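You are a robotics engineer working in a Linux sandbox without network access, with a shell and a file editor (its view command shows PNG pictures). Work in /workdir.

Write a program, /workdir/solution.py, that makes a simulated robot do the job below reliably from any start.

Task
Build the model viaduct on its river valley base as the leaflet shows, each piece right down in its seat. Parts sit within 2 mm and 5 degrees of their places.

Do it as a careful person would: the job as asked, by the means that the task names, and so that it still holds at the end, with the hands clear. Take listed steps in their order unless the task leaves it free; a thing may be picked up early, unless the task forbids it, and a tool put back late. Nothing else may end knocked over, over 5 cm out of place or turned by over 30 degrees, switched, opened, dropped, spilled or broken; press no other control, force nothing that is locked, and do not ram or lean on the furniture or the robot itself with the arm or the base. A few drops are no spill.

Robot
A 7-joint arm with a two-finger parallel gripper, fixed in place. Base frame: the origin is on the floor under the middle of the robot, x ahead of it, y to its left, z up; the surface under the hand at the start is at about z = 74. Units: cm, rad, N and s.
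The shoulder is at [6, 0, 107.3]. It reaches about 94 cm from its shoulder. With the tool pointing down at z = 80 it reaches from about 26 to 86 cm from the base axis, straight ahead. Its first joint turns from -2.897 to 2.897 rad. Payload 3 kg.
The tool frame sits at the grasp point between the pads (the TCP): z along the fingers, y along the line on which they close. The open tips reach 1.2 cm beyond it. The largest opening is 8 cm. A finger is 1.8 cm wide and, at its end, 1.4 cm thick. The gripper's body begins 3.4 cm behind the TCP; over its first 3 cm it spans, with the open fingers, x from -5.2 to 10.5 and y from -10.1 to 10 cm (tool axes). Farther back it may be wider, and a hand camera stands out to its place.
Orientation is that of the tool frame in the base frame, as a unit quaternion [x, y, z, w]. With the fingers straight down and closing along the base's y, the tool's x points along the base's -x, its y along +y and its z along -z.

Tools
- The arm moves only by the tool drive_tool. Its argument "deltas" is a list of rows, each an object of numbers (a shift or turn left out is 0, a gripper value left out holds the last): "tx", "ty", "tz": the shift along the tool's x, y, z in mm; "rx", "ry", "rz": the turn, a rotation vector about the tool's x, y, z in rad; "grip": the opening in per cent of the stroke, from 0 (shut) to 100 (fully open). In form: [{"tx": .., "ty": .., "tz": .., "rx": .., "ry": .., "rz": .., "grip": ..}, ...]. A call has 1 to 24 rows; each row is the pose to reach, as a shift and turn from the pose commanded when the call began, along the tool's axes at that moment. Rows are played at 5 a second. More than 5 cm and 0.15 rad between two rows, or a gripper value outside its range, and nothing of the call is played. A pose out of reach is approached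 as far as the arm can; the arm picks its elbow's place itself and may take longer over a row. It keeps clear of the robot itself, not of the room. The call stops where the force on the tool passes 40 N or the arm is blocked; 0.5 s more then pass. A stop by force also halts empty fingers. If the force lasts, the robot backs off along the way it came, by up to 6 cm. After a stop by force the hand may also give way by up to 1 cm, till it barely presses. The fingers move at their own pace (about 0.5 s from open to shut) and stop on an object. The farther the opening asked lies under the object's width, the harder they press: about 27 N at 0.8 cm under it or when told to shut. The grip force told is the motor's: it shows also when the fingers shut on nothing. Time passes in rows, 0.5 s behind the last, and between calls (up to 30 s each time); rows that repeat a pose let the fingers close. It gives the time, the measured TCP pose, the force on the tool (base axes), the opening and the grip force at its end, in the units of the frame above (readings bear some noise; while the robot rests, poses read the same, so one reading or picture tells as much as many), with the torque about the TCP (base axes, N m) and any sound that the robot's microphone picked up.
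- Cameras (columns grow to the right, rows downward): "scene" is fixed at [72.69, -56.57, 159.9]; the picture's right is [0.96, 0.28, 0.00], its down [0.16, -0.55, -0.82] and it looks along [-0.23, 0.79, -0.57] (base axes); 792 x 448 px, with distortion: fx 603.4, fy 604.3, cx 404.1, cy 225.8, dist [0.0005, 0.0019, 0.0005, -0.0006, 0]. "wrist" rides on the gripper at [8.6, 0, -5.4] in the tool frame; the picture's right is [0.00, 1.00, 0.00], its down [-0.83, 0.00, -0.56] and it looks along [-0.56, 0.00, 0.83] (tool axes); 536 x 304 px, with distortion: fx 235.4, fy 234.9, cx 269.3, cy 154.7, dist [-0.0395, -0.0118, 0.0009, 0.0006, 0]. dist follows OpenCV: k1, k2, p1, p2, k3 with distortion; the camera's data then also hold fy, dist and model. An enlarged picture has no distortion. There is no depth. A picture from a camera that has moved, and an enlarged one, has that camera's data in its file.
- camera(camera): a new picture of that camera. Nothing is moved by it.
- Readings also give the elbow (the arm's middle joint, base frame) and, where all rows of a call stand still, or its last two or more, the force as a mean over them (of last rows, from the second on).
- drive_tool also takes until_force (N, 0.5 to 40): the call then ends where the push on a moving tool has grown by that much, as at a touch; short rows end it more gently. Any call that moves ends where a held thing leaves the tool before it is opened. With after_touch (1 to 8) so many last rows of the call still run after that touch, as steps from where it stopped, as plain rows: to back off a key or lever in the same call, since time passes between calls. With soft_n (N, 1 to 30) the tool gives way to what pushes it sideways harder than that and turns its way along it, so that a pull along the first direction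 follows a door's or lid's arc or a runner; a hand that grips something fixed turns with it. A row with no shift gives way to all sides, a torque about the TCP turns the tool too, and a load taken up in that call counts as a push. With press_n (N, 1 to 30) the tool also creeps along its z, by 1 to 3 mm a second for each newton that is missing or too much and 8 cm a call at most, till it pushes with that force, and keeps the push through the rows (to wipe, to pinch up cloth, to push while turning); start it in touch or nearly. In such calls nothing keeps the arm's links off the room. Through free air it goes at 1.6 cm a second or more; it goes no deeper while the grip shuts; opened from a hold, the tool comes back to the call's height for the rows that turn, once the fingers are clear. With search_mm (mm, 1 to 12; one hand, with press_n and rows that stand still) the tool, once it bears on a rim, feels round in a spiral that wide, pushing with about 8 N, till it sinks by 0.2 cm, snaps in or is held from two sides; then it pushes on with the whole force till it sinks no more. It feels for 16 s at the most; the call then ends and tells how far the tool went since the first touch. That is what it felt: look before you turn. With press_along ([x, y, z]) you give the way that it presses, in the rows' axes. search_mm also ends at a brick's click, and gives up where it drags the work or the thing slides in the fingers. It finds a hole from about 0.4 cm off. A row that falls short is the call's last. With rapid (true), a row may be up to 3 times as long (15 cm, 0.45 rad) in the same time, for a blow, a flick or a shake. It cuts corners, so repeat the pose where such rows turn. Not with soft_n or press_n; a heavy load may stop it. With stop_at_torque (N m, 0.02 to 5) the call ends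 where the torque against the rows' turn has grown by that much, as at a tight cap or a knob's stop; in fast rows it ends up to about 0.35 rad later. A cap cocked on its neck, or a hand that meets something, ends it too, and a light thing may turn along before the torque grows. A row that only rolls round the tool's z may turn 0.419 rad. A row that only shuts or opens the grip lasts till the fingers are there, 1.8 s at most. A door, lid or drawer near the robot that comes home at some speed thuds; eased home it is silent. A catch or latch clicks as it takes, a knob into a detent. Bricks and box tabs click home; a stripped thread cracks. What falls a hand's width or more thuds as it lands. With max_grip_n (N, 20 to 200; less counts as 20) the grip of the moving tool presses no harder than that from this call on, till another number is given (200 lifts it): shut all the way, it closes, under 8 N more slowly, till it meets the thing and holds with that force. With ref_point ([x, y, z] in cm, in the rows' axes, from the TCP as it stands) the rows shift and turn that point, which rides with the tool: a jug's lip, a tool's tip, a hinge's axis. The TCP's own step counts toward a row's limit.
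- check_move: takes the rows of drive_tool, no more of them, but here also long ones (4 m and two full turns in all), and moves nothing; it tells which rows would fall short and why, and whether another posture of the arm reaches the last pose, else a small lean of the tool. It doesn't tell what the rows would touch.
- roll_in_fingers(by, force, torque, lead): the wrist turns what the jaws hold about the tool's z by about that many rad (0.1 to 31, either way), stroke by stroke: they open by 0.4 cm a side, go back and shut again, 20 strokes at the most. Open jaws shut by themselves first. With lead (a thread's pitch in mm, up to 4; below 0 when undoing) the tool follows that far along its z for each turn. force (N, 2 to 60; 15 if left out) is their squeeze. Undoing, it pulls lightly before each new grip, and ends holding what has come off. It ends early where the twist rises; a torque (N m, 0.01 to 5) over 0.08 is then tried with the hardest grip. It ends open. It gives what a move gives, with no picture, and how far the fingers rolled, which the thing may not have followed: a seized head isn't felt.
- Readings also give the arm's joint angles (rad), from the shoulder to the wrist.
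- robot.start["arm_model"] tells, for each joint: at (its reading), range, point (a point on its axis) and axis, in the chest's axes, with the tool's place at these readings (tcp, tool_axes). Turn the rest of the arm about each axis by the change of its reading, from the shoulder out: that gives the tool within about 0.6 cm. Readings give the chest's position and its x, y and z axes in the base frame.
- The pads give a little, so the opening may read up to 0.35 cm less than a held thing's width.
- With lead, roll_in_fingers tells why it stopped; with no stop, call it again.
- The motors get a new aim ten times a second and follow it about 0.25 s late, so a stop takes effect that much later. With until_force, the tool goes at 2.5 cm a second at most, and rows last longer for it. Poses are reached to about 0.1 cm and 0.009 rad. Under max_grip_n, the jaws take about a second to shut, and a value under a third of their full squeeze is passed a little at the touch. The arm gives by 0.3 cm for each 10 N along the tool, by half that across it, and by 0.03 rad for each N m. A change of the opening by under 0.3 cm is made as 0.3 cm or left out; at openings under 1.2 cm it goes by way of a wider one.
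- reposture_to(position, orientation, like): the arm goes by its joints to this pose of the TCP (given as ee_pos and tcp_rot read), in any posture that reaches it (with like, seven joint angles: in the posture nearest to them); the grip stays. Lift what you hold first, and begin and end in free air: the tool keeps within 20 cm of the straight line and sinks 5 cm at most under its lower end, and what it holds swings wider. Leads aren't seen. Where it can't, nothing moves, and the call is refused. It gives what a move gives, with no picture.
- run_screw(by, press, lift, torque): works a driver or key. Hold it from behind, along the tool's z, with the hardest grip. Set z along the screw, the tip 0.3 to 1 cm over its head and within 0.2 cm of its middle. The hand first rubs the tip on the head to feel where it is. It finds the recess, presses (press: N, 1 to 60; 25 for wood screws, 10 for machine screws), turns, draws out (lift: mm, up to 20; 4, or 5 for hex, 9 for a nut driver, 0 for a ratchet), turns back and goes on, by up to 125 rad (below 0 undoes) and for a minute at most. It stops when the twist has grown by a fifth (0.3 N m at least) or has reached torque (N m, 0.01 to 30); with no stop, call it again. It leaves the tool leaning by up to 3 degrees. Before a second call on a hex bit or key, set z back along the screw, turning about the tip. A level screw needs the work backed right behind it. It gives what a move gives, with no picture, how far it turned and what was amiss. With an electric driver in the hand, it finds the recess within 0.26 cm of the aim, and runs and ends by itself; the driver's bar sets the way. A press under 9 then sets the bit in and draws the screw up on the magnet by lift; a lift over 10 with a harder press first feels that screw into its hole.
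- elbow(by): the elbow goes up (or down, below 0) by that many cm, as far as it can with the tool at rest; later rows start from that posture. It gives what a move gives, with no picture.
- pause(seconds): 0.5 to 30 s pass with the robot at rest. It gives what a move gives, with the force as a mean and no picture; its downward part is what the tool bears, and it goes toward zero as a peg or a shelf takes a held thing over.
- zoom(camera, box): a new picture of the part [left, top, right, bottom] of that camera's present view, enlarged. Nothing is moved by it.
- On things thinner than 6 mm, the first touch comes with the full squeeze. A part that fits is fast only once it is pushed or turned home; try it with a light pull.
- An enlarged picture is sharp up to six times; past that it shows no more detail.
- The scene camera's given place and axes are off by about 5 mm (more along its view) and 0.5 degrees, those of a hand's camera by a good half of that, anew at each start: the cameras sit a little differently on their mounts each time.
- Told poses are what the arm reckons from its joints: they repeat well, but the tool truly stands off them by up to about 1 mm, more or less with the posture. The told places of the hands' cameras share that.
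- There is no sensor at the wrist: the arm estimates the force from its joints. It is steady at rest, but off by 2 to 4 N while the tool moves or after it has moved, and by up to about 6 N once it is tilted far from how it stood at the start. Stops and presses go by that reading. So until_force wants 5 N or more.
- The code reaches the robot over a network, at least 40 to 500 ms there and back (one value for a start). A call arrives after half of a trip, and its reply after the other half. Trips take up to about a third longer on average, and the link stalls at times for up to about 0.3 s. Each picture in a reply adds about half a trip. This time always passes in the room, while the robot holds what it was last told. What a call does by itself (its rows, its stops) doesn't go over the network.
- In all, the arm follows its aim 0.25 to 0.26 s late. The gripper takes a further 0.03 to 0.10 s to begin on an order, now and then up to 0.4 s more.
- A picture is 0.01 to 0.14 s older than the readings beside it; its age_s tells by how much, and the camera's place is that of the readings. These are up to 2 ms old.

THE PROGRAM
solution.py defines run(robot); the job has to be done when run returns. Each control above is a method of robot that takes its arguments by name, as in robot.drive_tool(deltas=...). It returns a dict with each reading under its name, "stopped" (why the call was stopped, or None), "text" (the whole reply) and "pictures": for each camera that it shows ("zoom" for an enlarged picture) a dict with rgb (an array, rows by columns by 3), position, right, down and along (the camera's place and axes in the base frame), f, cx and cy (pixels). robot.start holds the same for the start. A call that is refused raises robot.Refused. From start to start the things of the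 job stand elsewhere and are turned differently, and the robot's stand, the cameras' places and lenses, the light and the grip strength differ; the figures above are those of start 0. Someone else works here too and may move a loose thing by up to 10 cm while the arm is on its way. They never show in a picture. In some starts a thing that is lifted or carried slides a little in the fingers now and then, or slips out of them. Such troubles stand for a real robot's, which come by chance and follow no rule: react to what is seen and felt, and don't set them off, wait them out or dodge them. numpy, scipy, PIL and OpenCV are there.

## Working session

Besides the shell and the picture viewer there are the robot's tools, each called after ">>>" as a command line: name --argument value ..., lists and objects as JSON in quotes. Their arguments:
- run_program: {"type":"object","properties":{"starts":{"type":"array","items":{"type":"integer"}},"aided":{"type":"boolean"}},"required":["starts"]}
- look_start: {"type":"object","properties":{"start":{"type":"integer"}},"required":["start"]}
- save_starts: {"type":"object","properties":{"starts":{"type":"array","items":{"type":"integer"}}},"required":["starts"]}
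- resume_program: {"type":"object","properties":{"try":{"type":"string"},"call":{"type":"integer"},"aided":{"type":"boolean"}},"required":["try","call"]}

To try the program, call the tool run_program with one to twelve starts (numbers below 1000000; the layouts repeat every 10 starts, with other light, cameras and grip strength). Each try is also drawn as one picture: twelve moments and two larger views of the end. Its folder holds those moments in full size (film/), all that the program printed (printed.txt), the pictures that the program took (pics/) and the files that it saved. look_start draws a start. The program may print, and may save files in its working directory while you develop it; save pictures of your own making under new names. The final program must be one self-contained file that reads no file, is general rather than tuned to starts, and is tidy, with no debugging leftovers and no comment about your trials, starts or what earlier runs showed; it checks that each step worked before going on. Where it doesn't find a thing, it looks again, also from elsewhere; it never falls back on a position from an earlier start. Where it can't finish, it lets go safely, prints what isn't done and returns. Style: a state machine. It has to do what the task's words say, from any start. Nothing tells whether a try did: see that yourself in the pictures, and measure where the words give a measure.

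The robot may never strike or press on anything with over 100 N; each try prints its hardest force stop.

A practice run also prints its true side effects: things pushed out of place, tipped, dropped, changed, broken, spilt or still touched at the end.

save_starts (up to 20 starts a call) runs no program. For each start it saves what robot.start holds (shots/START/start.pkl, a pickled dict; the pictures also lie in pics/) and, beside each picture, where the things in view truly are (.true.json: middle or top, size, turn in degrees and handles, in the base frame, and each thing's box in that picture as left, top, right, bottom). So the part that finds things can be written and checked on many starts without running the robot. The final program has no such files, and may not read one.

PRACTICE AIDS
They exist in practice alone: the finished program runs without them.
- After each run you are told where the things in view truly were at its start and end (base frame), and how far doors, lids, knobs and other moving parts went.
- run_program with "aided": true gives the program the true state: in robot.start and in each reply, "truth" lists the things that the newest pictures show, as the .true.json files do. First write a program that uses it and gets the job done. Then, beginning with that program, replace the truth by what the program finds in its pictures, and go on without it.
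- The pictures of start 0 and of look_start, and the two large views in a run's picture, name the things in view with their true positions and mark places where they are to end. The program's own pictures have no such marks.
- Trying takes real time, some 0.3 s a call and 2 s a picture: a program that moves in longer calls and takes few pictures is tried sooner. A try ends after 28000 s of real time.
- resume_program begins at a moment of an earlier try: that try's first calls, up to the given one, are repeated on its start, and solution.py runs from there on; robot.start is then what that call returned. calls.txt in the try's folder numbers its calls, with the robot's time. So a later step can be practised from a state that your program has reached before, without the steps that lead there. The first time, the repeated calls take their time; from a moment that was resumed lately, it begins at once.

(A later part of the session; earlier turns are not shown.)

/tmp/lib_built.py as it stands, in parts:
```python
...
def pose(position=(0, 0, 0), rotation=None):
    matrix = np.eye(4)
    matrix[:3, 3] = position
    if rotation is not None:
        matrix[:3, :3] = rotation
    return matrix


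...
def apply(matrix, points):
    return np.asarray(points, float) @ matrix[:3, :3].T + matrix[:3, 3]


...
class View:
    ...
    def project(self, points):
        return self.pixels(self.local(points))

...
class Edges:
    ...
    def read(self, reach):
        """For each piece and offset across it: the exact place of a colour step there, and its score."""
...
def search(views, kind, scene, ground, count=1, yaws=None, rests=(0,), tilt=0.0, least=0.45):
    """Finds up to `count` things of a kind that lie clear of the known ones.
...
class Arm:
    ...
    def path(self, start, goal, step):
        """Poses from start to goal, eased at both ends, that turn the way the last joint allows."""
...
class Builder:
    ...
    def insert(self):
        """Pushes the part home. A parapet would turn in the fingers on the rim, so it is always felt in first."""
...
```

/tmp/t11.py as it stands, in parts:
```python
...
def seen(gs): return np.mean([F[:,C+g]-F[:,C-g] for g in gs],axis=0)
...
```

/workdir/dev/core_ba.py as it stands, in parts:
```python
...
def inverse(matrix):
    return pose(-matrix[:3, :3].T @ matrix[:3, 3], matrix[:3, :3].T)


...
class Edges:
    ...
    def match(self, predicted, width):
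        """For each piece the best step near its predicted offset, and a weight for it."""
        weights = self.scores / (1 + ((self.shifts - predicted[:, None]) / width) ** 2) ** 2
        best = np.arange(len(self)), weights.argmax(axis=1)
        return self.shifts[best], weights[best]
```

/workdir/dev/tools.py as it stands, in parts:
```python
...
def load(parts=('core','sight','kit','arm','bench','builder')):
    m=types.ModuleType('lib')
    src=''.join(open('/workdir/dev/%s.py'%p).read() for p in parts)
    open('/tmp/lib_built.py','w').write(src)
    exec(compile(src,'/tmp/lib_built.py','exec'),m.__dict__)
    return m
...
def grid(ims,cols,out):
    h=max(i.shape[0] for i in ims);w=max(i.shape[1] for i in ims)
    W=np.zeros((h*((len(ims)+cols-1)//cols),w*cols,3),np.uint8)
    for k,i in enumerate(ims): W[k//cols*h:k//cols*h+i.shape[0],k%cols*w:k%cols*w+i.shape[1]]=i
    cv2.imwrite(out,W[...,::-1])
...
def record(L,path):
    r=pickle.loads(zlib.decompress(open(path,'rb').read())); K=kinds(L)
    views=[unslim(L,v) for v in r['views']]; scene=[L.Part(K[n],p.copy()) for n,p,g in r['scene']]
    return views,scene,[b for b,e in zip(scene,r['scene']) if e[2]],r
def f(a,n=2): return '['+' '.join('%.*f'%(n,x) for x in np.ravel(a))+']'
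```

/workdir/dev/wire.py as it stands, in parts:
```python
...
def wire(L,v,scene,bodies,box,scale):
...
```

```bash
cd /workdir; cat dev/tools.py dev/wire.py
```

```text
"""dev-only drawing helpers; takes the module namespace of the built program"""
import numpy as np, cv2, pickle, os, time, types
def load(parts=('core','sight','kit','arm','bench','builder')):
    m=types.ModuleType('lib')
    src=''.join(open('/workdir/dev/%s.py'%p).read() for p in parts)
    open('/tmp/lib_built.py','w').write(src)
    exec(compile(src,'/tmp/lib_built.py','exec'),m.__dict__)
    return m
def overlay(L,view,bodies,scale=2,group=None,text=None):
    R=L.Rendering(view,bodies)
    im=cv2.resize(view.rgb.astype(np.uint8),None,fx=scale,fy=scale,interpolation=cv2.INTER_CUBIC)
    group=[b for b in (group if group is not None else bodies) if b in R.first]
    if group:
        E=L.Edges(R,group)
        if len(E.points):
            s,w=L.nearest_steps(E.read(4),np.zeros(len(E.points)),1.6)
            for p,n,ww,tr in zip(view.project(E.points),E.normal,w/E.trust,E.trust):
                t=np.array([-n[1],n[0]])*3.5; f=lambda q:tuple(np.round(((q+.5)*scale-.5)*16).astype(int).tolist())
                cv2.line(im,f(p-t),f(p+t),((0,255,255) if tr==1 else (0,255,0)) if ww>.3 else ((255,0,0) if tr==1 else (255,0,255)),1,cv2.LINE_AA,4)
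    if text: cv2.putText(im,text,(4,14),cv2.FONT_HERSHEY_SIMPLEX,.45,(0,0,0),3,cv2.LINE_AA); cv2.putText(im,text,(4,14),cv2.FONT_HERSHEY_SIMPLEX,.45,(255,255,0),1,cv2.LINE_AA)
    return im
def grid(ims,cols,out):
    h=max(i.shape[0] for i in ims);w=max(i.shape[1] for i in ims)
    W=np.zeros((h*((len(ims)+cols-1)//cols),w*cols,3),np.uint8)
    for k,i in enumerate(ims): W[k//cols*h:k//cols*h+i.shape[0],k%cols*w:k%cols*w+i.shape[1]]=i
    cv2.imwrite(out,W[...,::-1])
def toview(L,p,corr=np.eye(4)):
    rgb=p['rgb']
    if p.get('dist') is not None and np.any(p['dist']):
        K=np.array([[p['f'],0,p['cx']-.5],[0,p.get('fy',p['f']),p['cy']-.5],[0,0,1]]); K2=K.copy(); K2[1,1]=p['f']
        rgb=cv2.undistort(rgb,K,np.array(p['dist'],float),None,K2)
    return L.View(rgb,p['f'],(p['cx']-.5,p['cy']-.5),L.camera_pose(p)@corr)
import zlib
def kinds(L): return {k.name:k for k in [v for v in L.__dict__.values() if isinstance(v,L.Kind)]+list(L.TRAYS)}
def unslim(L,d):
    v=L.View(d['rgb'],d['f'],d['centre'],d['pose'].copy()); v.screens=[L.Body(L.FINGER if n=='finger' else L.PALM,p) for n,p in d['screens']]; return v
def record(L,path):
    r=pickle.loads(zlib.decompress(open(path,'rb').read())); K=kinds(L)
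    views=[unslim(L,v) for v in r['views']]; scene=[L.Part(K[n],p.copy()) for n,p,g in r['scene']]
    return views,scene,[b for b,e in zip(scene,r['scene']) if e[2]],r
def f(a,n=2): return '['+' '.join('%.*f'%(n,x) for x in np.ravel(a))+']'
import sys; sys.path.insert(0,'/workdir/dev'); import tools, numpy as np, cv2
def wire(L,v,scene,bodies,box,scale):
    R=L.Rendering(v,scene); x0,y0,x1,y1=box
    im=cv2.resize(v.rgb[y0:y1,x0:x1].astype(np.uint8),None,fx=scale,fy=scale,interpolation=cv2.INTER_CUBIC)
    for b in bodies:
        P=L.apply(b.pose,b.shape.points)
        for e in b.shape.edges:
            a,c=P[e[0]],P[e[1]]; n=int(np.linalg.norm(a-c)/0.08)+2
            pts=a+np.linspace(0,1,n)[:,None]*(c-a); lo=v.local(pts); px=v.pixels(lo)
            hid=np.min([np.einsum('ij,ij->i',R.planes[R.at(px+d)],lo) for d in ((1,0),(-1,0),(0,1),(0,-1))],axis=0)>1+0.03/lo[:,2].clip(1)
            for p in px[~hid&(lo[:,2]>1)]:
                q=((p-(x0,y0)+.5)*scale-.5); cv2.circle(im,(int(round(q[0])),int(round(q[1]))),1,(0,255,255),-1)
    return im
```

```bash
cd /workdir; cat > /tmp/a.py <<'E'
import sys; sys.path.insert(0,'/workdir/dev')
import tools, numpy as np, cv2, glob
from wire import wire
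L=tools.load(); ims=[]
for run,n in (('030_start57',209),('030_start57',366),('030_start53',294),('030_start52',210)):
    views,scene,group,r=tools.record(L,glob.glob('/workdir/runs/%s/dbg/%03d.pkl'%(run,n))[0])
    v=views[1]; g=group[0]
    c=v.project(L.apply(g.pose,[(5.36,0,0),(-5.36,0,0)])); c=c[np.argmin(c[:,1])]
    box=(int(c[0])-25,max(0,int(c[1])-30),int(c[0])+25,max(0,int(c[1])-30)+70)
    x0,y0,x1,y1=box
    raw=cv2.resize(v.rgb[y0:y1,x0:x1].astype(np.uint8),None,fx=5,fy=5,interpolation=cv2.INTER_CUBIC)
    ims+= [raw,wire(L,v,scene,[b for b in scene if b.kind is L.PARAPET],box,5)]
    print(v.f, np.linalg.norm(v.pose[:3,3]-g.pose[:3,3]))
tools.grid(ims,4,'/tmp/w.png')
E
python3 /tmp/a.py
```

```text
265.2 11.886623104285635
269.0 11.982846586294485
266.3 11.702763424760466
264.9 12.144887364572584
```

View /tmp/w.png

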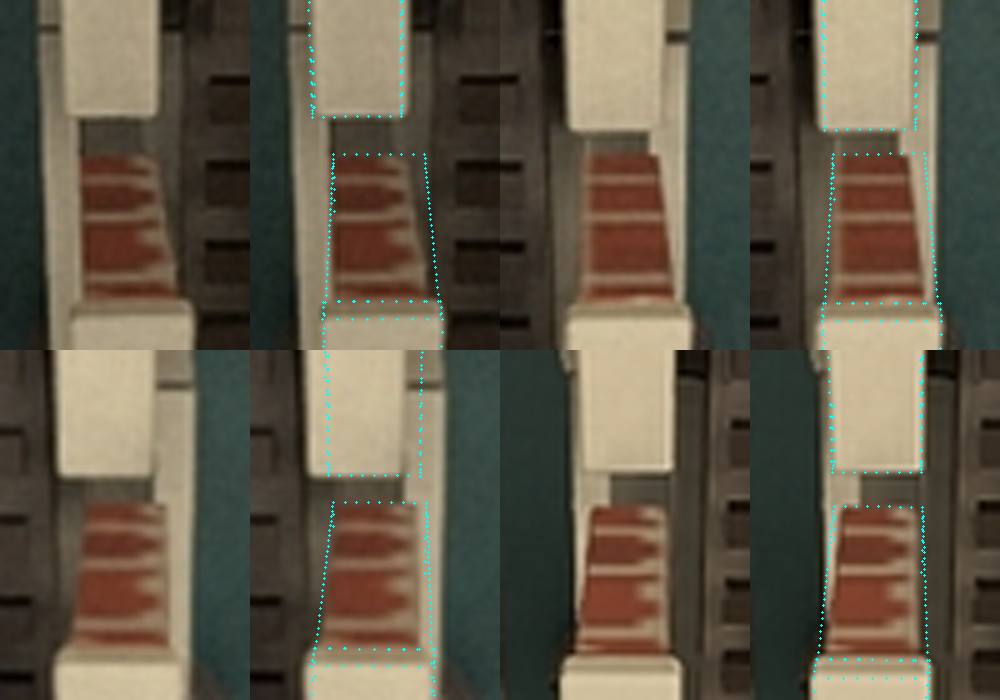

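```bash
cd /workdir; cat > /tmp/a.py <<'E'
import sys; sys.path.insert(0,'/workdir/dev')
import tools, numpy as np, cv2, glob, re
from tools import f
L=tools.load()
for path in sorted(glob.glob('runs/02[15]*/log.txt')+glob.glob('runs/030*/log.txt')):
    run=path.split('/')[1]; lines=open(path).read().split('\n'); seen=set()
    for i,l in enumerate(lines):
        m=re.match(r'PASS_BETWEEN  \[built (\d+)',l)
        if not m or m.group(1) in seen: continue
        seen.add(m.group(1))
        n=int(re.match(r'   L(\d+)',lines[i-1]).group(1))
        prev=next(x for x in lines[i::-1] if x.startswith('   #')); nxt=lines[i+1]
        P=lambda s:np.array(re.search(r'-> \[(.*?)\]',s).group(1).split(),float); F=lambda s:np.array(re.search(r' F\[(.*?)\]',s).group(1).split(),float)
        views,scene,group,r=tools.record(L,glob.glob('/workdir/runs/%s/dbg/%03d.pkl'%(run,n))[0])
        base=scene[0]; g=group[0]; rel=L.inverse(base.pose)@g.pose
        mv=base.pose[:3,:3].T@(P(nxt)-P(prev)); cam=np.sign((L.inverse(base.pose)@views[0].pose)[0,3])
        after=[x for x in lines[i+2:i+5] if x.startswith('   #')][0]
        print(run,m.group(1),'cam%+d'%cam,'before x%.2f'%rel[0,3],'moved',f(mv),'=> toward cam %.2f'%((rel[0,3]+mv[0])*cam),'dFz %.1f'%(F(nxt)-F(prev))[2],'SPIRAL' if 'press_n' in after else 'Fz next %.1f'%(F(after)-F(prev))[2])
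E
python3 /tmp/a.py
```

```text
021_start44 8 cam+1 before x-0.02 moved [0.06 0.02 -0.72] => toward cam 0.04 dFz 0.3 Fz next -0.3
021_start44 12 cam+1 before x-0.03 moved [0.05 -0.04 -0.70] => toward cam 0.02 dFz 2.4 Fz next 1.3
021_start44 15 cam+1 before x0.04 moved [-0.03 0.08 -0.71] => toward cam 0.00 dFz -0.5 Fz next 0.4
021_start46 8 cam+1 before x-0.02 moved [-0.01 -0.01 -0.67] => toward cam -0.03 dFz -1.6 Fz next -0.5
021_start46 12 cam+1 before x-0.14 moved [0.09 -0.10 -0.79] => toward cam -0.05 dFz -0.5 Fz next -1.0
021_start46 15 cam+1 before x-0.08 moved [0.02 0.00 -0.72] => toward cam -0.07 dFz -0.3 Fz next -1.0
025_start40 8 cam+1 before x0.09 moved [-0.09 -0.11 -0.69] => toward cam 0.01 dFz 1.0 Fz next 1.4
025_start40 12 cam+1 before x0.04 moved [0.05 -0.12 -0.82] => toward cam 0.09 dFz -0.1 Fz next -0.9
025_start40 15 cam+1 before x0.14 moved [-0.09 -0.01 -0.65] => toward cam 0.05 dFz 0.4 Fz next -0.5
025_start41 8 cam+1 before x-0.03 moved [-0.08 0.09 -0.68] => toward cam -0.11 dFz -0.6 Fz next -0.3
025_start41 12 cam+1 before x-0.04 moved [0.05 0.07 -0.53] => toward cam 0.01 dFz -0.2 Fz next 0.0
025_start41 15 cam+1 before x-0.10 moved [0.04 0.05 -0.65] => toward cam -0.06 dFz 0.9 Fz next 0.9
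025_start42 8 cam+1 before x-0.04 moved [0.00 0.10 -0.67] => toward cam -0.04 dFz -1.4 Fz next -2.0
025_start42 12 cam+1 before x0.03 moved [0.01 -0.02 -0.78] => toward cam 0.05 dFz -0.6 Fz next -0.6
025_start42 15 cam+1 before x0.04 moved [-0.01 0.02 -0.68] => toward cam 0.02 dFz 1.0 Fz next -0.1
025_start43 8 cam+1 before x-0.03 moved [0.03 -0.12 -0.69] => toward cam -0.01 dFz -2.3 Fz next -1.0
025_start43 12 cam+1 before x-0.03 moved [-0.01 0.05 -0.75] => toward cam -0.04 dFz 1.0 Fz next -1.0
025_start43 15 cam+1 before x0.12 moved [0.04 0.10 -0.76] => toward cam 0.16 dFz 0.1 Fz next 0.4
030_start50 8 cam+1 before x-0.04 moved [0.04 0.10 -0.71] => toward cam -0.00 dFz 0.4 Fz next 2.8
030_start50 12 cam+1 before x0.02 moved [0.02 -0.01 -0.69] => toward cam 0.03 dFz -2.7 Fz next -3.5
030_start50 15 cam+1 before x-0.02 moved [0.04 0.01 -0.65] => toward cam 0.02 dFz -0.6 Fz next 0.0
030_start52 8 cam+1 before x0.02 moved [-0.02 0.01 -0.66] => toward cam 0.00 dFz 0.7 Fz next -0.4
030_start52 12 cam+1 before x-0.01 moved [0.05 0.03 -0.54] => toward cam 0.05 dFz 2.7 Fz next 4.5
030_start53 8 cam+1 before x0.03 moved [0.07 0.00 -0.81] => toward cam 0.09 dFz -0.2 Fz next 0.7
030_start53 12 cam+1 before x0.10 moved [-0.01 0.01 -0.65] => toward cam 0.09 dFz 0.1 Fz next 0.1
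030_start53 15 cam+1 before x0.04 moved [-0.03 0.04 -0.66] => toward cam 0.01 dFz 2.3 Fz next 3.2
030_start54 8 cam+1 before x-0.04 moved [0.04 -0.08 -0.75] => toward cam -0.00 dFz -0.6 Fz next -0.9
030_start54 12 cam+1 before x-0.10 moved [0.10 -0.11 -0.67] => toward cam -0.00 dFz 0.1 Fz next 0.2
030_start54 15 cam+1 before x-0.04 moved [-0.00 0.01 -0.83] => toward cam -0.04 dFz 1.0 Fz next 0.9
030_start56 8 cam+1 before x0.09 moved [-0.02 0.06 -0.56] => toward cam 0.07 dFz 4.6 SPIRAL
030_start57 8 cam+1 before x0.08 moved [-0.02 0.01 -0.69] => toward cam 0.06 dFz -1.4 Fz next -1.1
030_start57 12 cam+1 before x0.02 moved [0.05 0.08 -0.65] => toward cam 0.07 dFz 2.9 SPIRAL
030_start57 15 cam+1 before x0.07 moved [0.02 -0.01 -0.46] => toward cam 0.09 dFz 2.1 SPIRAL
030_start58 8 cam+1 before x-0.03 moved [0.00 0.03 -0.75] => toward cam -0.02 dFz 0.3 Fz next 0.1
030_start58 12 cam+1 before x-0.03 moved [0.02 -0.05 -0.71] => toward cam -0.01 dFz 0.8 Fz next 1.2
030_start59 8 cam+1 before x0.05 moved [0.02 0.02 -0.68] => toward cam 0.06 dFz -0.2 Fz next 0.1
030_start59 12 cam+1 before x-0.05 moved [0.06 0.02 -0.71] => toward cam 0.01 dFz 0.3 Fz next 0.4
```

```bash
cd /workdir; python3 dev/q.py 030_start56 8 52 0
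```

```text
SELECT b8 
APPROACH b8 arch step 8 at [14.65 79.01 74.55] lean 10 open [7.6 7.6]
   #217 n=24  -> [25.29 72.26 96.10] yaw-95.7 lean7.2 F[1.1 2.0 0.2] gap7.59/0  
   #218 n=16  -> [14.63 79.06 84.34] yaw-49.7 lean9.9 F[0.4 1.8 0.6] gap7.59/0  
   L130 arch q=0.97 d=[-0.02 -0.01 0] r=[0.0 0.0 0.0]
GRASP b8 
   #220 n=8 uf8 -> [14.62 79.02 81.07] yaw-49.7 lean9.9 F[0.6 0.2 0.3] gap7.59/0  
   #221 n=2  -> [14.66 79.00 81.00] yaw-49.8 lean10.2 F[-1.7 1.3 0.4] gap5.79/22  
   L131 arch q=0.81 d=[-0.05 -0.03 -0.04] r=[0.1 -0.3 -0.2]
CARRY b8 
   #223 n=3  -> [14.64 79.02 82.52] yaw-49.8 lean10.3 F[1.0 2.4 -2.5] gap5.79/22  
   #224 n=22  -> [45.91 60.92 97.11] yaw-41.5 lean9.9 F[-0.1 0.6 0.2] gap5.79/22  
ALIGN b8 
   L132 base q=0.95 d=[-0.05 -0.03 -0.02] r=[0.1 -0.0 0.0]
   L133 arch q=0.82 d=[-0.01 0 -0] r=[-0.1 -0.1 0.0]
   #227 n=3 uf7 -> [46.02 60.83 96.57] yaw-41.7 lean9.9 F[0.4 2.8 -0.8] gap5.79/22  
   L134 base q=0.59 d=[0 -0.01 -0.01] r=[0.1 -0.0 -0.0] (+1, best 0.62)
   L136 arch q=0.65 d=[-0.01 0 0] r=[-0.1 0.0 0.0] (+1, best 0.73)
PASS_BETWEEN b8 
   #230 n=5 uf10 -> [46.04 60.89 96.01] yaw-41.6 lean9.5 F[-0.6 0.2 3.8] gap5.79/22  
   #231 n=2 SPIRAL -> [45.01 61.71 93.48] yaw-41.1 lean5.7 F[1.1 1.8 0.6] gap5.79/22 STOP row 2: it sank and bears again, or is held fr
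   #232 n=9 uf7 -> [45.01 61.71 93.46] yaw-41.3 lean5.5 F[1.6 0.6 -0.1] gap5.79/22 STOP row 4: the force on the tool changed by as much
BACK_OFF b8 
   #233 n=6  -> [45.02 61.69 97.53] yaw-41.3 lean5.6 F[0.6 1.5 -3.0] gap5.79/22  
!! SETBACK the arch does not go down into its seat
LOOK_ASIDE b8 
   #234 n=5  -> [40.44 56.45 98.55] yaw-41.3 lean5.6 F[-2.9 -0.1 -2.5] gap5.79/21  
   L138 base q=0.61 d=[-0.04 0.01 0.02] r=[-0.1 -0.0 -0.2] (+1, best 0.61)
   L140 arch q=0.04 d=[-0.08 -0.03 0.37] r=[0.0 0.4 0.2] (+3, best 0.29 after d=[-0.64 0 -0.76] r=[-0.3 22.1 0.0])
CARRY b8 
   #237 n=3  -> [40.43 56.46 100.05] yaw-41.3 lean5.6 F[-0.1 1.5 -3.5] gap5.79/22  
   #238 n=6  -> [46.07 60.88 97.04] yaw-41.7 lean10.3 F[0.2 1.9 -1.2] gap5.79/22  
ALIGN b8 
   L144 base q=0.28 d=[0.02 -0.03 -0.02] r=[0.1 -0.0 0.1] (+3, best 0.44 after d=[-0.41 -0.01 -0.01] r=[0.1 -0.0 0.2])
   L148 arch q=0.04 d=[0 0.05 -0.03] r=[-0.3 -0.0 -0.1] (+3, best 0.05)
!! SETBACK the arch is not to be seen over its seat
LOOK_ASIDE b8 
   #241 n=5  -> [41.40 55.53 98.09] yaw-41.7 lean10.3 F[0.8 0.5 -2.3] gap5.79/22  
   L152 base q=0.63 d=[-0.02 -0.04 -0.01] r=[0.0 -0.1 -0.0] (+1, best 0.63)
   L154 arch q=0.04 d=[-0.09 0.02 0.35] r=[0.1 -0.5 0.1] (+2, best 0.04)
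CARRY b8 
   #244 n=3  -> [41.37 55.54 99.53] yaw-41.7 lean10.3 F[-1.1 2.1 -3.1] gap5.79/22  
   #245 n=6  -> [46.06 60.85 97.16] yaw-41.5 lean10.1 F[-0.1 0.7 -2.3] gap5.79/22  
ALIGN b8 
   L157 base q=0.28 d=[0.01 0.01 -0.02] r=[0.1 -0.0 0.1] (+3, best 0.46 after d=[-0.42 0.04 -0.01] r=[0.1 -0.0 0.3])
   L161 arch q=0.04 d=[0 0.04 -0.08] r=[-0.3 0.0 0.1] (+3, best 0.10 after d=[-0.01 0.01 -0.03] r=[-0.0 1.4 0.2])
!! SETBACK the arch is not to be seen over its seat
LOOK_ASIDE b8 
   #248 n=5  -> [41.43 55.61 98.14] yaw-41.6 lean10.0 F[1.7 1.6 0.0] gap5.79/22  
   L165 base q=0.59 d=[-0.01 -0.01 -0.02] r=[0.0 -0.1 -0.0] (+1, best 0.60)
   L167 arch q=0.04 d=[-0.08 0.01 0.32] r=[0.1 -0.8 0.0] (+2, best 0.04)
CARRY b8 
```

```bash
cd /workdir; python3 dev/q.py 030_start58 15 22 0; echo; python3 dev/q.py 030_start54 9 8 0; grep -n "search track \|search track tray" runs/030_start54/log.txt | cut -c1-200; python3 dev/q.py 030_start50 10 8 0
```

```text
SELECT b15 
APPROACH b15 parapet step None at [25.06 60.87 75.17] lean 20 open [2.4 2.4]
   #327 n=12  -> [25.08 60.78 91.31] yaw-44.3 lean19.9 F[1.4 0.3 -0.6] gap2.43/0  
   L264 parapet q=0.93 d=[0.05 0.03 0] r=[-0.0 -0.0 0.0]
GRASP b15 
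   #329 n=24 uf8 -> [25.20 60.78 79.44] yaw-44.3 lean19.9 F[1.0 0.8 0.9] gap2.43/0  
   #330 n=8 uf8 -> [25.14 60.77 76.14] yaw-44.3 lean19.8 F[1.5 1.0 -0.5] gap2.43/0  
   #331 n=2  -> [25.16 60.77 76.18] yaw-44.7 lean19.7 F[2.0 1.5 0.4] gap1.56/26  
   #332 n=2  -> [25.16 60.76 76.18] yaw-44.8 lean20.1 F[1.4 1.6 -0.2] gap2.36/0  
   #333 n=14  -> [25.23 60.76 91.26] yaw-44.8 lean20.1 F[0.3 0.7 0.3] gap2.36/0  
!! SETBACK the parapet could not be gripped
APPROACH b15 parapet step None at [25.12 60.85 75.17] lean 20 open [2.4 2.4]
   #334 n=3  -> [25.23 60.78 91.19] yaw-44.7 lean20.0 F[1.1 0.8 0.3] gap2.36/0  
   L265 parapet q=0.93 d=[0.02 -0.04 0] r=[0.0 -0.0 0.1]
GRASP b15 
   #336 n=24 uf8 -> [25.19 60.77 79.32] yaw-44.8 lean20.1 F[1.0 0.6 0.3] gap2.36/0  
   #337 n=8 uf8 -> [25.08 60.71 76.17] yaw-44.1 lean20.0 F[1.2 1.0 0.0] gap2.36/0  
   #338 n=2  -> [25.09 60.72 76.20] yaw-44.1 lean20.0 F[1.4 1.3 0.5] gap1.55/26  
   #339 n=2  -> [25.09 60.72 76.20] yaw-44.1 lean20.0 F[1.1 1.0 -0.2] gap2.35/0  
   #340 n=14  -> [25.20 60.67 91.17] yaw-44.1 lean20.0 F[0.9 1.8 -0.2] gap2.35/0  
!! SETBACK the parapet could not be gripped
APPROACH b15 parapet step None at [25.10 60.81 75.17] lean 20 open [2.4 2.4]

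SELECT b9 
!! SETBACK no track can be taken
START_AFRESH b9 
SELECT b9 
SURVEY b9 
   #205 n=4  -> [49.25 57.39 101.02] yaw-50.4 lean20.1 F[-0.9 -2.3 -0.4] gap7.58/0  
   #206 n=2  -> [49.24 57.41 101.03] yaw-50.4 lean20.1 F[-0.9 -2.3 0.0] gap7.98/0  
   #207 n=19  -> [15.79 65.47 101.02] yaw-119.9 lean0.0 F[-0.5 -3.1 -1.3] gap7.98/0  
34:   search track tray spots=1518 views=6 (10.8s): [31.00 46.42 73.96]131.1 [38.13 38.27 73.97]131.2 [22.87 55.76 73.97]131.0
35:   search track spots=1197 views=6 (2.9s): 
37:   search track spots=1197 views=6 (2.8s): 
39:   search track spots=1197 views=6 (1.4s): [28.03 43.86 74.58]131.1
41:   search track spots=1197 views=6 (1.4s): [28.03 43.85 74.58]-48.9
43:   search track spots=1197 views=6 (2.4s): 
45:   search track spots=1197 views=6 (1.5s): [29.27 42.43 74.58]-48.9
65:   search track spots=1304 views=3 (8.6s): [27.99 43.72 75.61]131.4TILT179
483:   search track tray spots=1519 views=6 (5.4s): [31.02 46.40 73.98]131.0 [34.86 42.01 74.00]131.2 [25.96 52.25 73.99]130.9
484:   search track spots=1197 views=6 (1.7s): [28.04 43.83 74.58]131.1
486:   search track spots=1197 views=6 (1.9s): [28.04 43.83 74.58]-48.9
SELECT b10 
APPROACH b10 parapet step 10 at [22.72 56.74 75.17] lean 8 open [2.4 2.4]
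   #215 n=24  -> [22.66 56.77 84.26] yaw-45.0 lean8.0 F[-0.2 0.3 0.9] gap2.45/0  
   #216 n=2  -> [22.67 56.78 80.46] yaw-45.0 lean8.1 F[-0.4 0.8 -0.7] gap2.45/0  
   L138 parapet q=0.40 d=[-0.02 -0.01 0.02] r=[-0.0 0.0 0.0] (+3, best 0.41)
!! SETBACK the parapet is not where it was
SEEK b10 
   #218 n=7  -> [22.70 56.76 95.01] yaw-45.0 lean8.1 F[-2.0 -0.2 -0.5] gap2.45/0  
```

```bash
cd /workdir; python3 dev/q.py 030_start59 1 16 0; echo ...; python3 dev/q.py 030_start59 8 44 0
```

```text
SELECT b1 
APPROACH b1 pier footing step 1 at [56.91 20.95 74.62] lean 0 open [5.0 4.4]
   #33 n=18  -> [57.10 20.98 80.89] yaw-132.8 lean0.1 F[2.1 -1.8 0.9] gap5.05/0  
   L018 pier footing q=0.90 d=[-0.03 0.02 -0] r=[0.0 -0.0 -0.1]
GRASP b1 
   #35 n=11 uf8 -> [57.02 20.98 76.67] yaw-132.8 lean0.1 F[-2.1 -0.1 2.2] gap5.04/0 STOP row 11: the force on the tool changed by as mu
   #36 n=4  -> [56.95 20.94 80.96] yaw-132.8 lean0.1 F[0.8 -0.7 -1.4] gap5.05/0  
!! SETBACK the pier footing could not be gripped
APPROACH b1 pier footing step 1 at [56.91 20.91 74.62] lean 0 open [5.0 4.4]
   #37 n=3  -> [56.94 20.84 80.90] yaw-132.8 lean0.1 F[0.2 0.2 1.3] gap5.05/0  
   L019 pier footing q=0.90 d=[0.03 0.01 -0.01] r=[0.0 -0.0 0.1]
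GRASP b1 
   #39 n=11 uf8 -> [56.89 21.01 76.35] yaw-132.4 lean0.6 F[-1.4 0.7 4.9] gap5.01/0  
   #40 n=2  -> [56.85 20.92 76.23] yaw-132.4 lean0.4 F[-0.1 -0.3 2.3] gap3.15/34  
   L020 pier footing q=0.69 d=[0 -0.02 0.02] r=[-0.4 -0.0 0.4] (+1, best 0.72)
CARRY b1 
...
SELECT b8 
APPROACH b8 parapet step None at [35.22 49.35 75.18] lean 0 open [2.4 2.4]
   #196 n=11  -> [35.29 49.33 82.07] yaw-44.8 lean0.2 F[0.2 -0.9 -0.6] gap2.42/0  
   L115 parapet q=0.73 d=[-0.02 0.01 0.01] r=[0.0 0.0 -0.1]
GRASP b8 
   #198 n=10 uf8 -> [35.29 49.36 77.83] yaw-44.8 lean0.1 F[-0.2 -0.7 4.3] gap2.42/0  
   #199 n=2  -> [35.29 49.36 77.84] yaw-44.8 lean0.1 F[0.1 -0.8 4.4] gap0.55/34  
   L116 parapet q=0.59 d=[-0.04 -0.01 -0.01] r=[0.1 0.1 0.2] (+3, best 0.59)
CARRY b8 
   #201 n=3  -> [35.25 49.39 79.32] yaw-44.8 lean0.1 F[0.4 1.0 -0.2] gap0.55/34  
   #202 n=24  -> [58.51 42.11 97.93] yaw-134.2 lean0.3 F[-1.0 -1.4 1.6] gap0.55/34  
   #203 n=11  -> [65.84 39.84 88.37] yaw-162.5 lean0.2 F[-0.4 -2.3 2.4] gap0.55/34  
SET_DOWN b8 
   L120 parapet q=0.51 d=[0 -0.01 0] r=[-0.1 0.0 -0.1] (+7, best 0.60 after d=[-0.02 0 -0.05] r=[-0.1 1.3 -0.1])
   #205 n=1 uf8 -> [65.85 39.92 88.31] yaw-163.0 lean0.2 F[0.0 -2.1 2.0] gap0.55/34  
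   #206 n=23 uf8 -> [65.84 39.88 78.15] yaw-163.0 lean0.2 F[-0.5 -0.5 2.2] gap0.55/34  
   #207 n=10 uf6 -> [65.82 39.87 77.80] yaw-163.0 lean0.2 F[-1.9 -0.6 2.2] gap0.55/34 STOP row 7: the force on the tool changed by as m
RELEASE b8 
   #208 n=2  -> [65.82 39.87 77.80] yaw-163.0 lean0.2 F[-1.5 -0.3 1.7] gap2.44/0  
   #209 n=13  -> [65.78 39.83 90.58] yaw-163.0 lean0.2 F[0.3 0.5 -0.2] gap2.44/0  
VERIFY b8 
   L128 parapet q=0.27 d=[-0.06 -0.51 0] r=[0.0 -0.0 -0.4] (+3, best 0.29)
   #212 n=2  -> [65.78 39.84 90.58] yaw-163.0 lean0.2 F[0.4 0.6 -0.1] gap0/24  
   #213 n=2  -> [65.78 39.84 90.58] yaw-163.0 lean0.2 F[0.2 0.5 -0.2] gap2.39/0  
!! SETBACK the parapet has moved
SEEK b8 
   #214 n=2  -> [65.79 39.86 94.98] yaw-163.0 lean0.1 F[-0.2 -0.1 -0.3] gap2.39/0  
   #215 n=2  -> [65.79 39.86 94.98] yaw-163.0 lean0.1 F[-0.4 0.0 0.1] gap7.99/0  
   #216 n=15  -> [65.68 30.57 95.94] yaw-91.3 lean0.2 F[-1.4 -0.2 0.3] gap7.99/0  
   #218 n=20  -> [56.78 41.76 95.98] yaw168.6 lean0.3 F[1.4 -1.0 0.7] gap7.99/0  
   #220 n=24  -> [61.68 44.93 96.01] yaw-63.6 lean0.3 F[-0.3 -0.5 1.2] gap7.99/0  
   #221 n=24  -> [66.98 48.48 96.05] yaw74.9 lean0.3 F[0.6 -1.0 1.3] gap7.99/0  
   #222 n=2  -> [67.06 48.59 96.05] yaw78.8 lean0.3 F[0.1 -1.1 1.2] gap7.99/0  
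   L132 parapet q=0.11 d=[0 -0.05 0.01] r=[0.1 -0.0 -0.1] (+1, best 0.11)
   S134
   search parapet spots=6917 views=3: [65.38 40.65 74.84]-163.2TILT90
SELECT b8 
APPROACH b8 parapet step None at [65.38 40.65 74.91] lean 90 open [4.6 4.6]
   #224 n=24  -> [66.03 44.72 95.95] yaw-53.2 lean0.3 F[1.3 1.4 1.8] gap4.61/0  
   #225 n=23  -> [65.13 41.48 90.59] yaw-163.3 lean0.3 F[-0.7 -0.8 2.2] gap4.61/0  
   L135 parapet q=0.61 d=[-0.30 -0.01 -0.04] r=[-0.0 -0.0 0.1] (+1, best 0.62)
GRASP b8 
   #227 n=24 uf8 -> [65.47 41.49 78.68] yaw-163.3 lean0.3 F[-0.4 -0.2 2.9] gap4.61/0  
   #228 n=7 uf8 -> [65.51 41.56 76.06] yaw-163.3 lean0.3 F[-0.6 -0.2 2.8] gap4.61/0  
```

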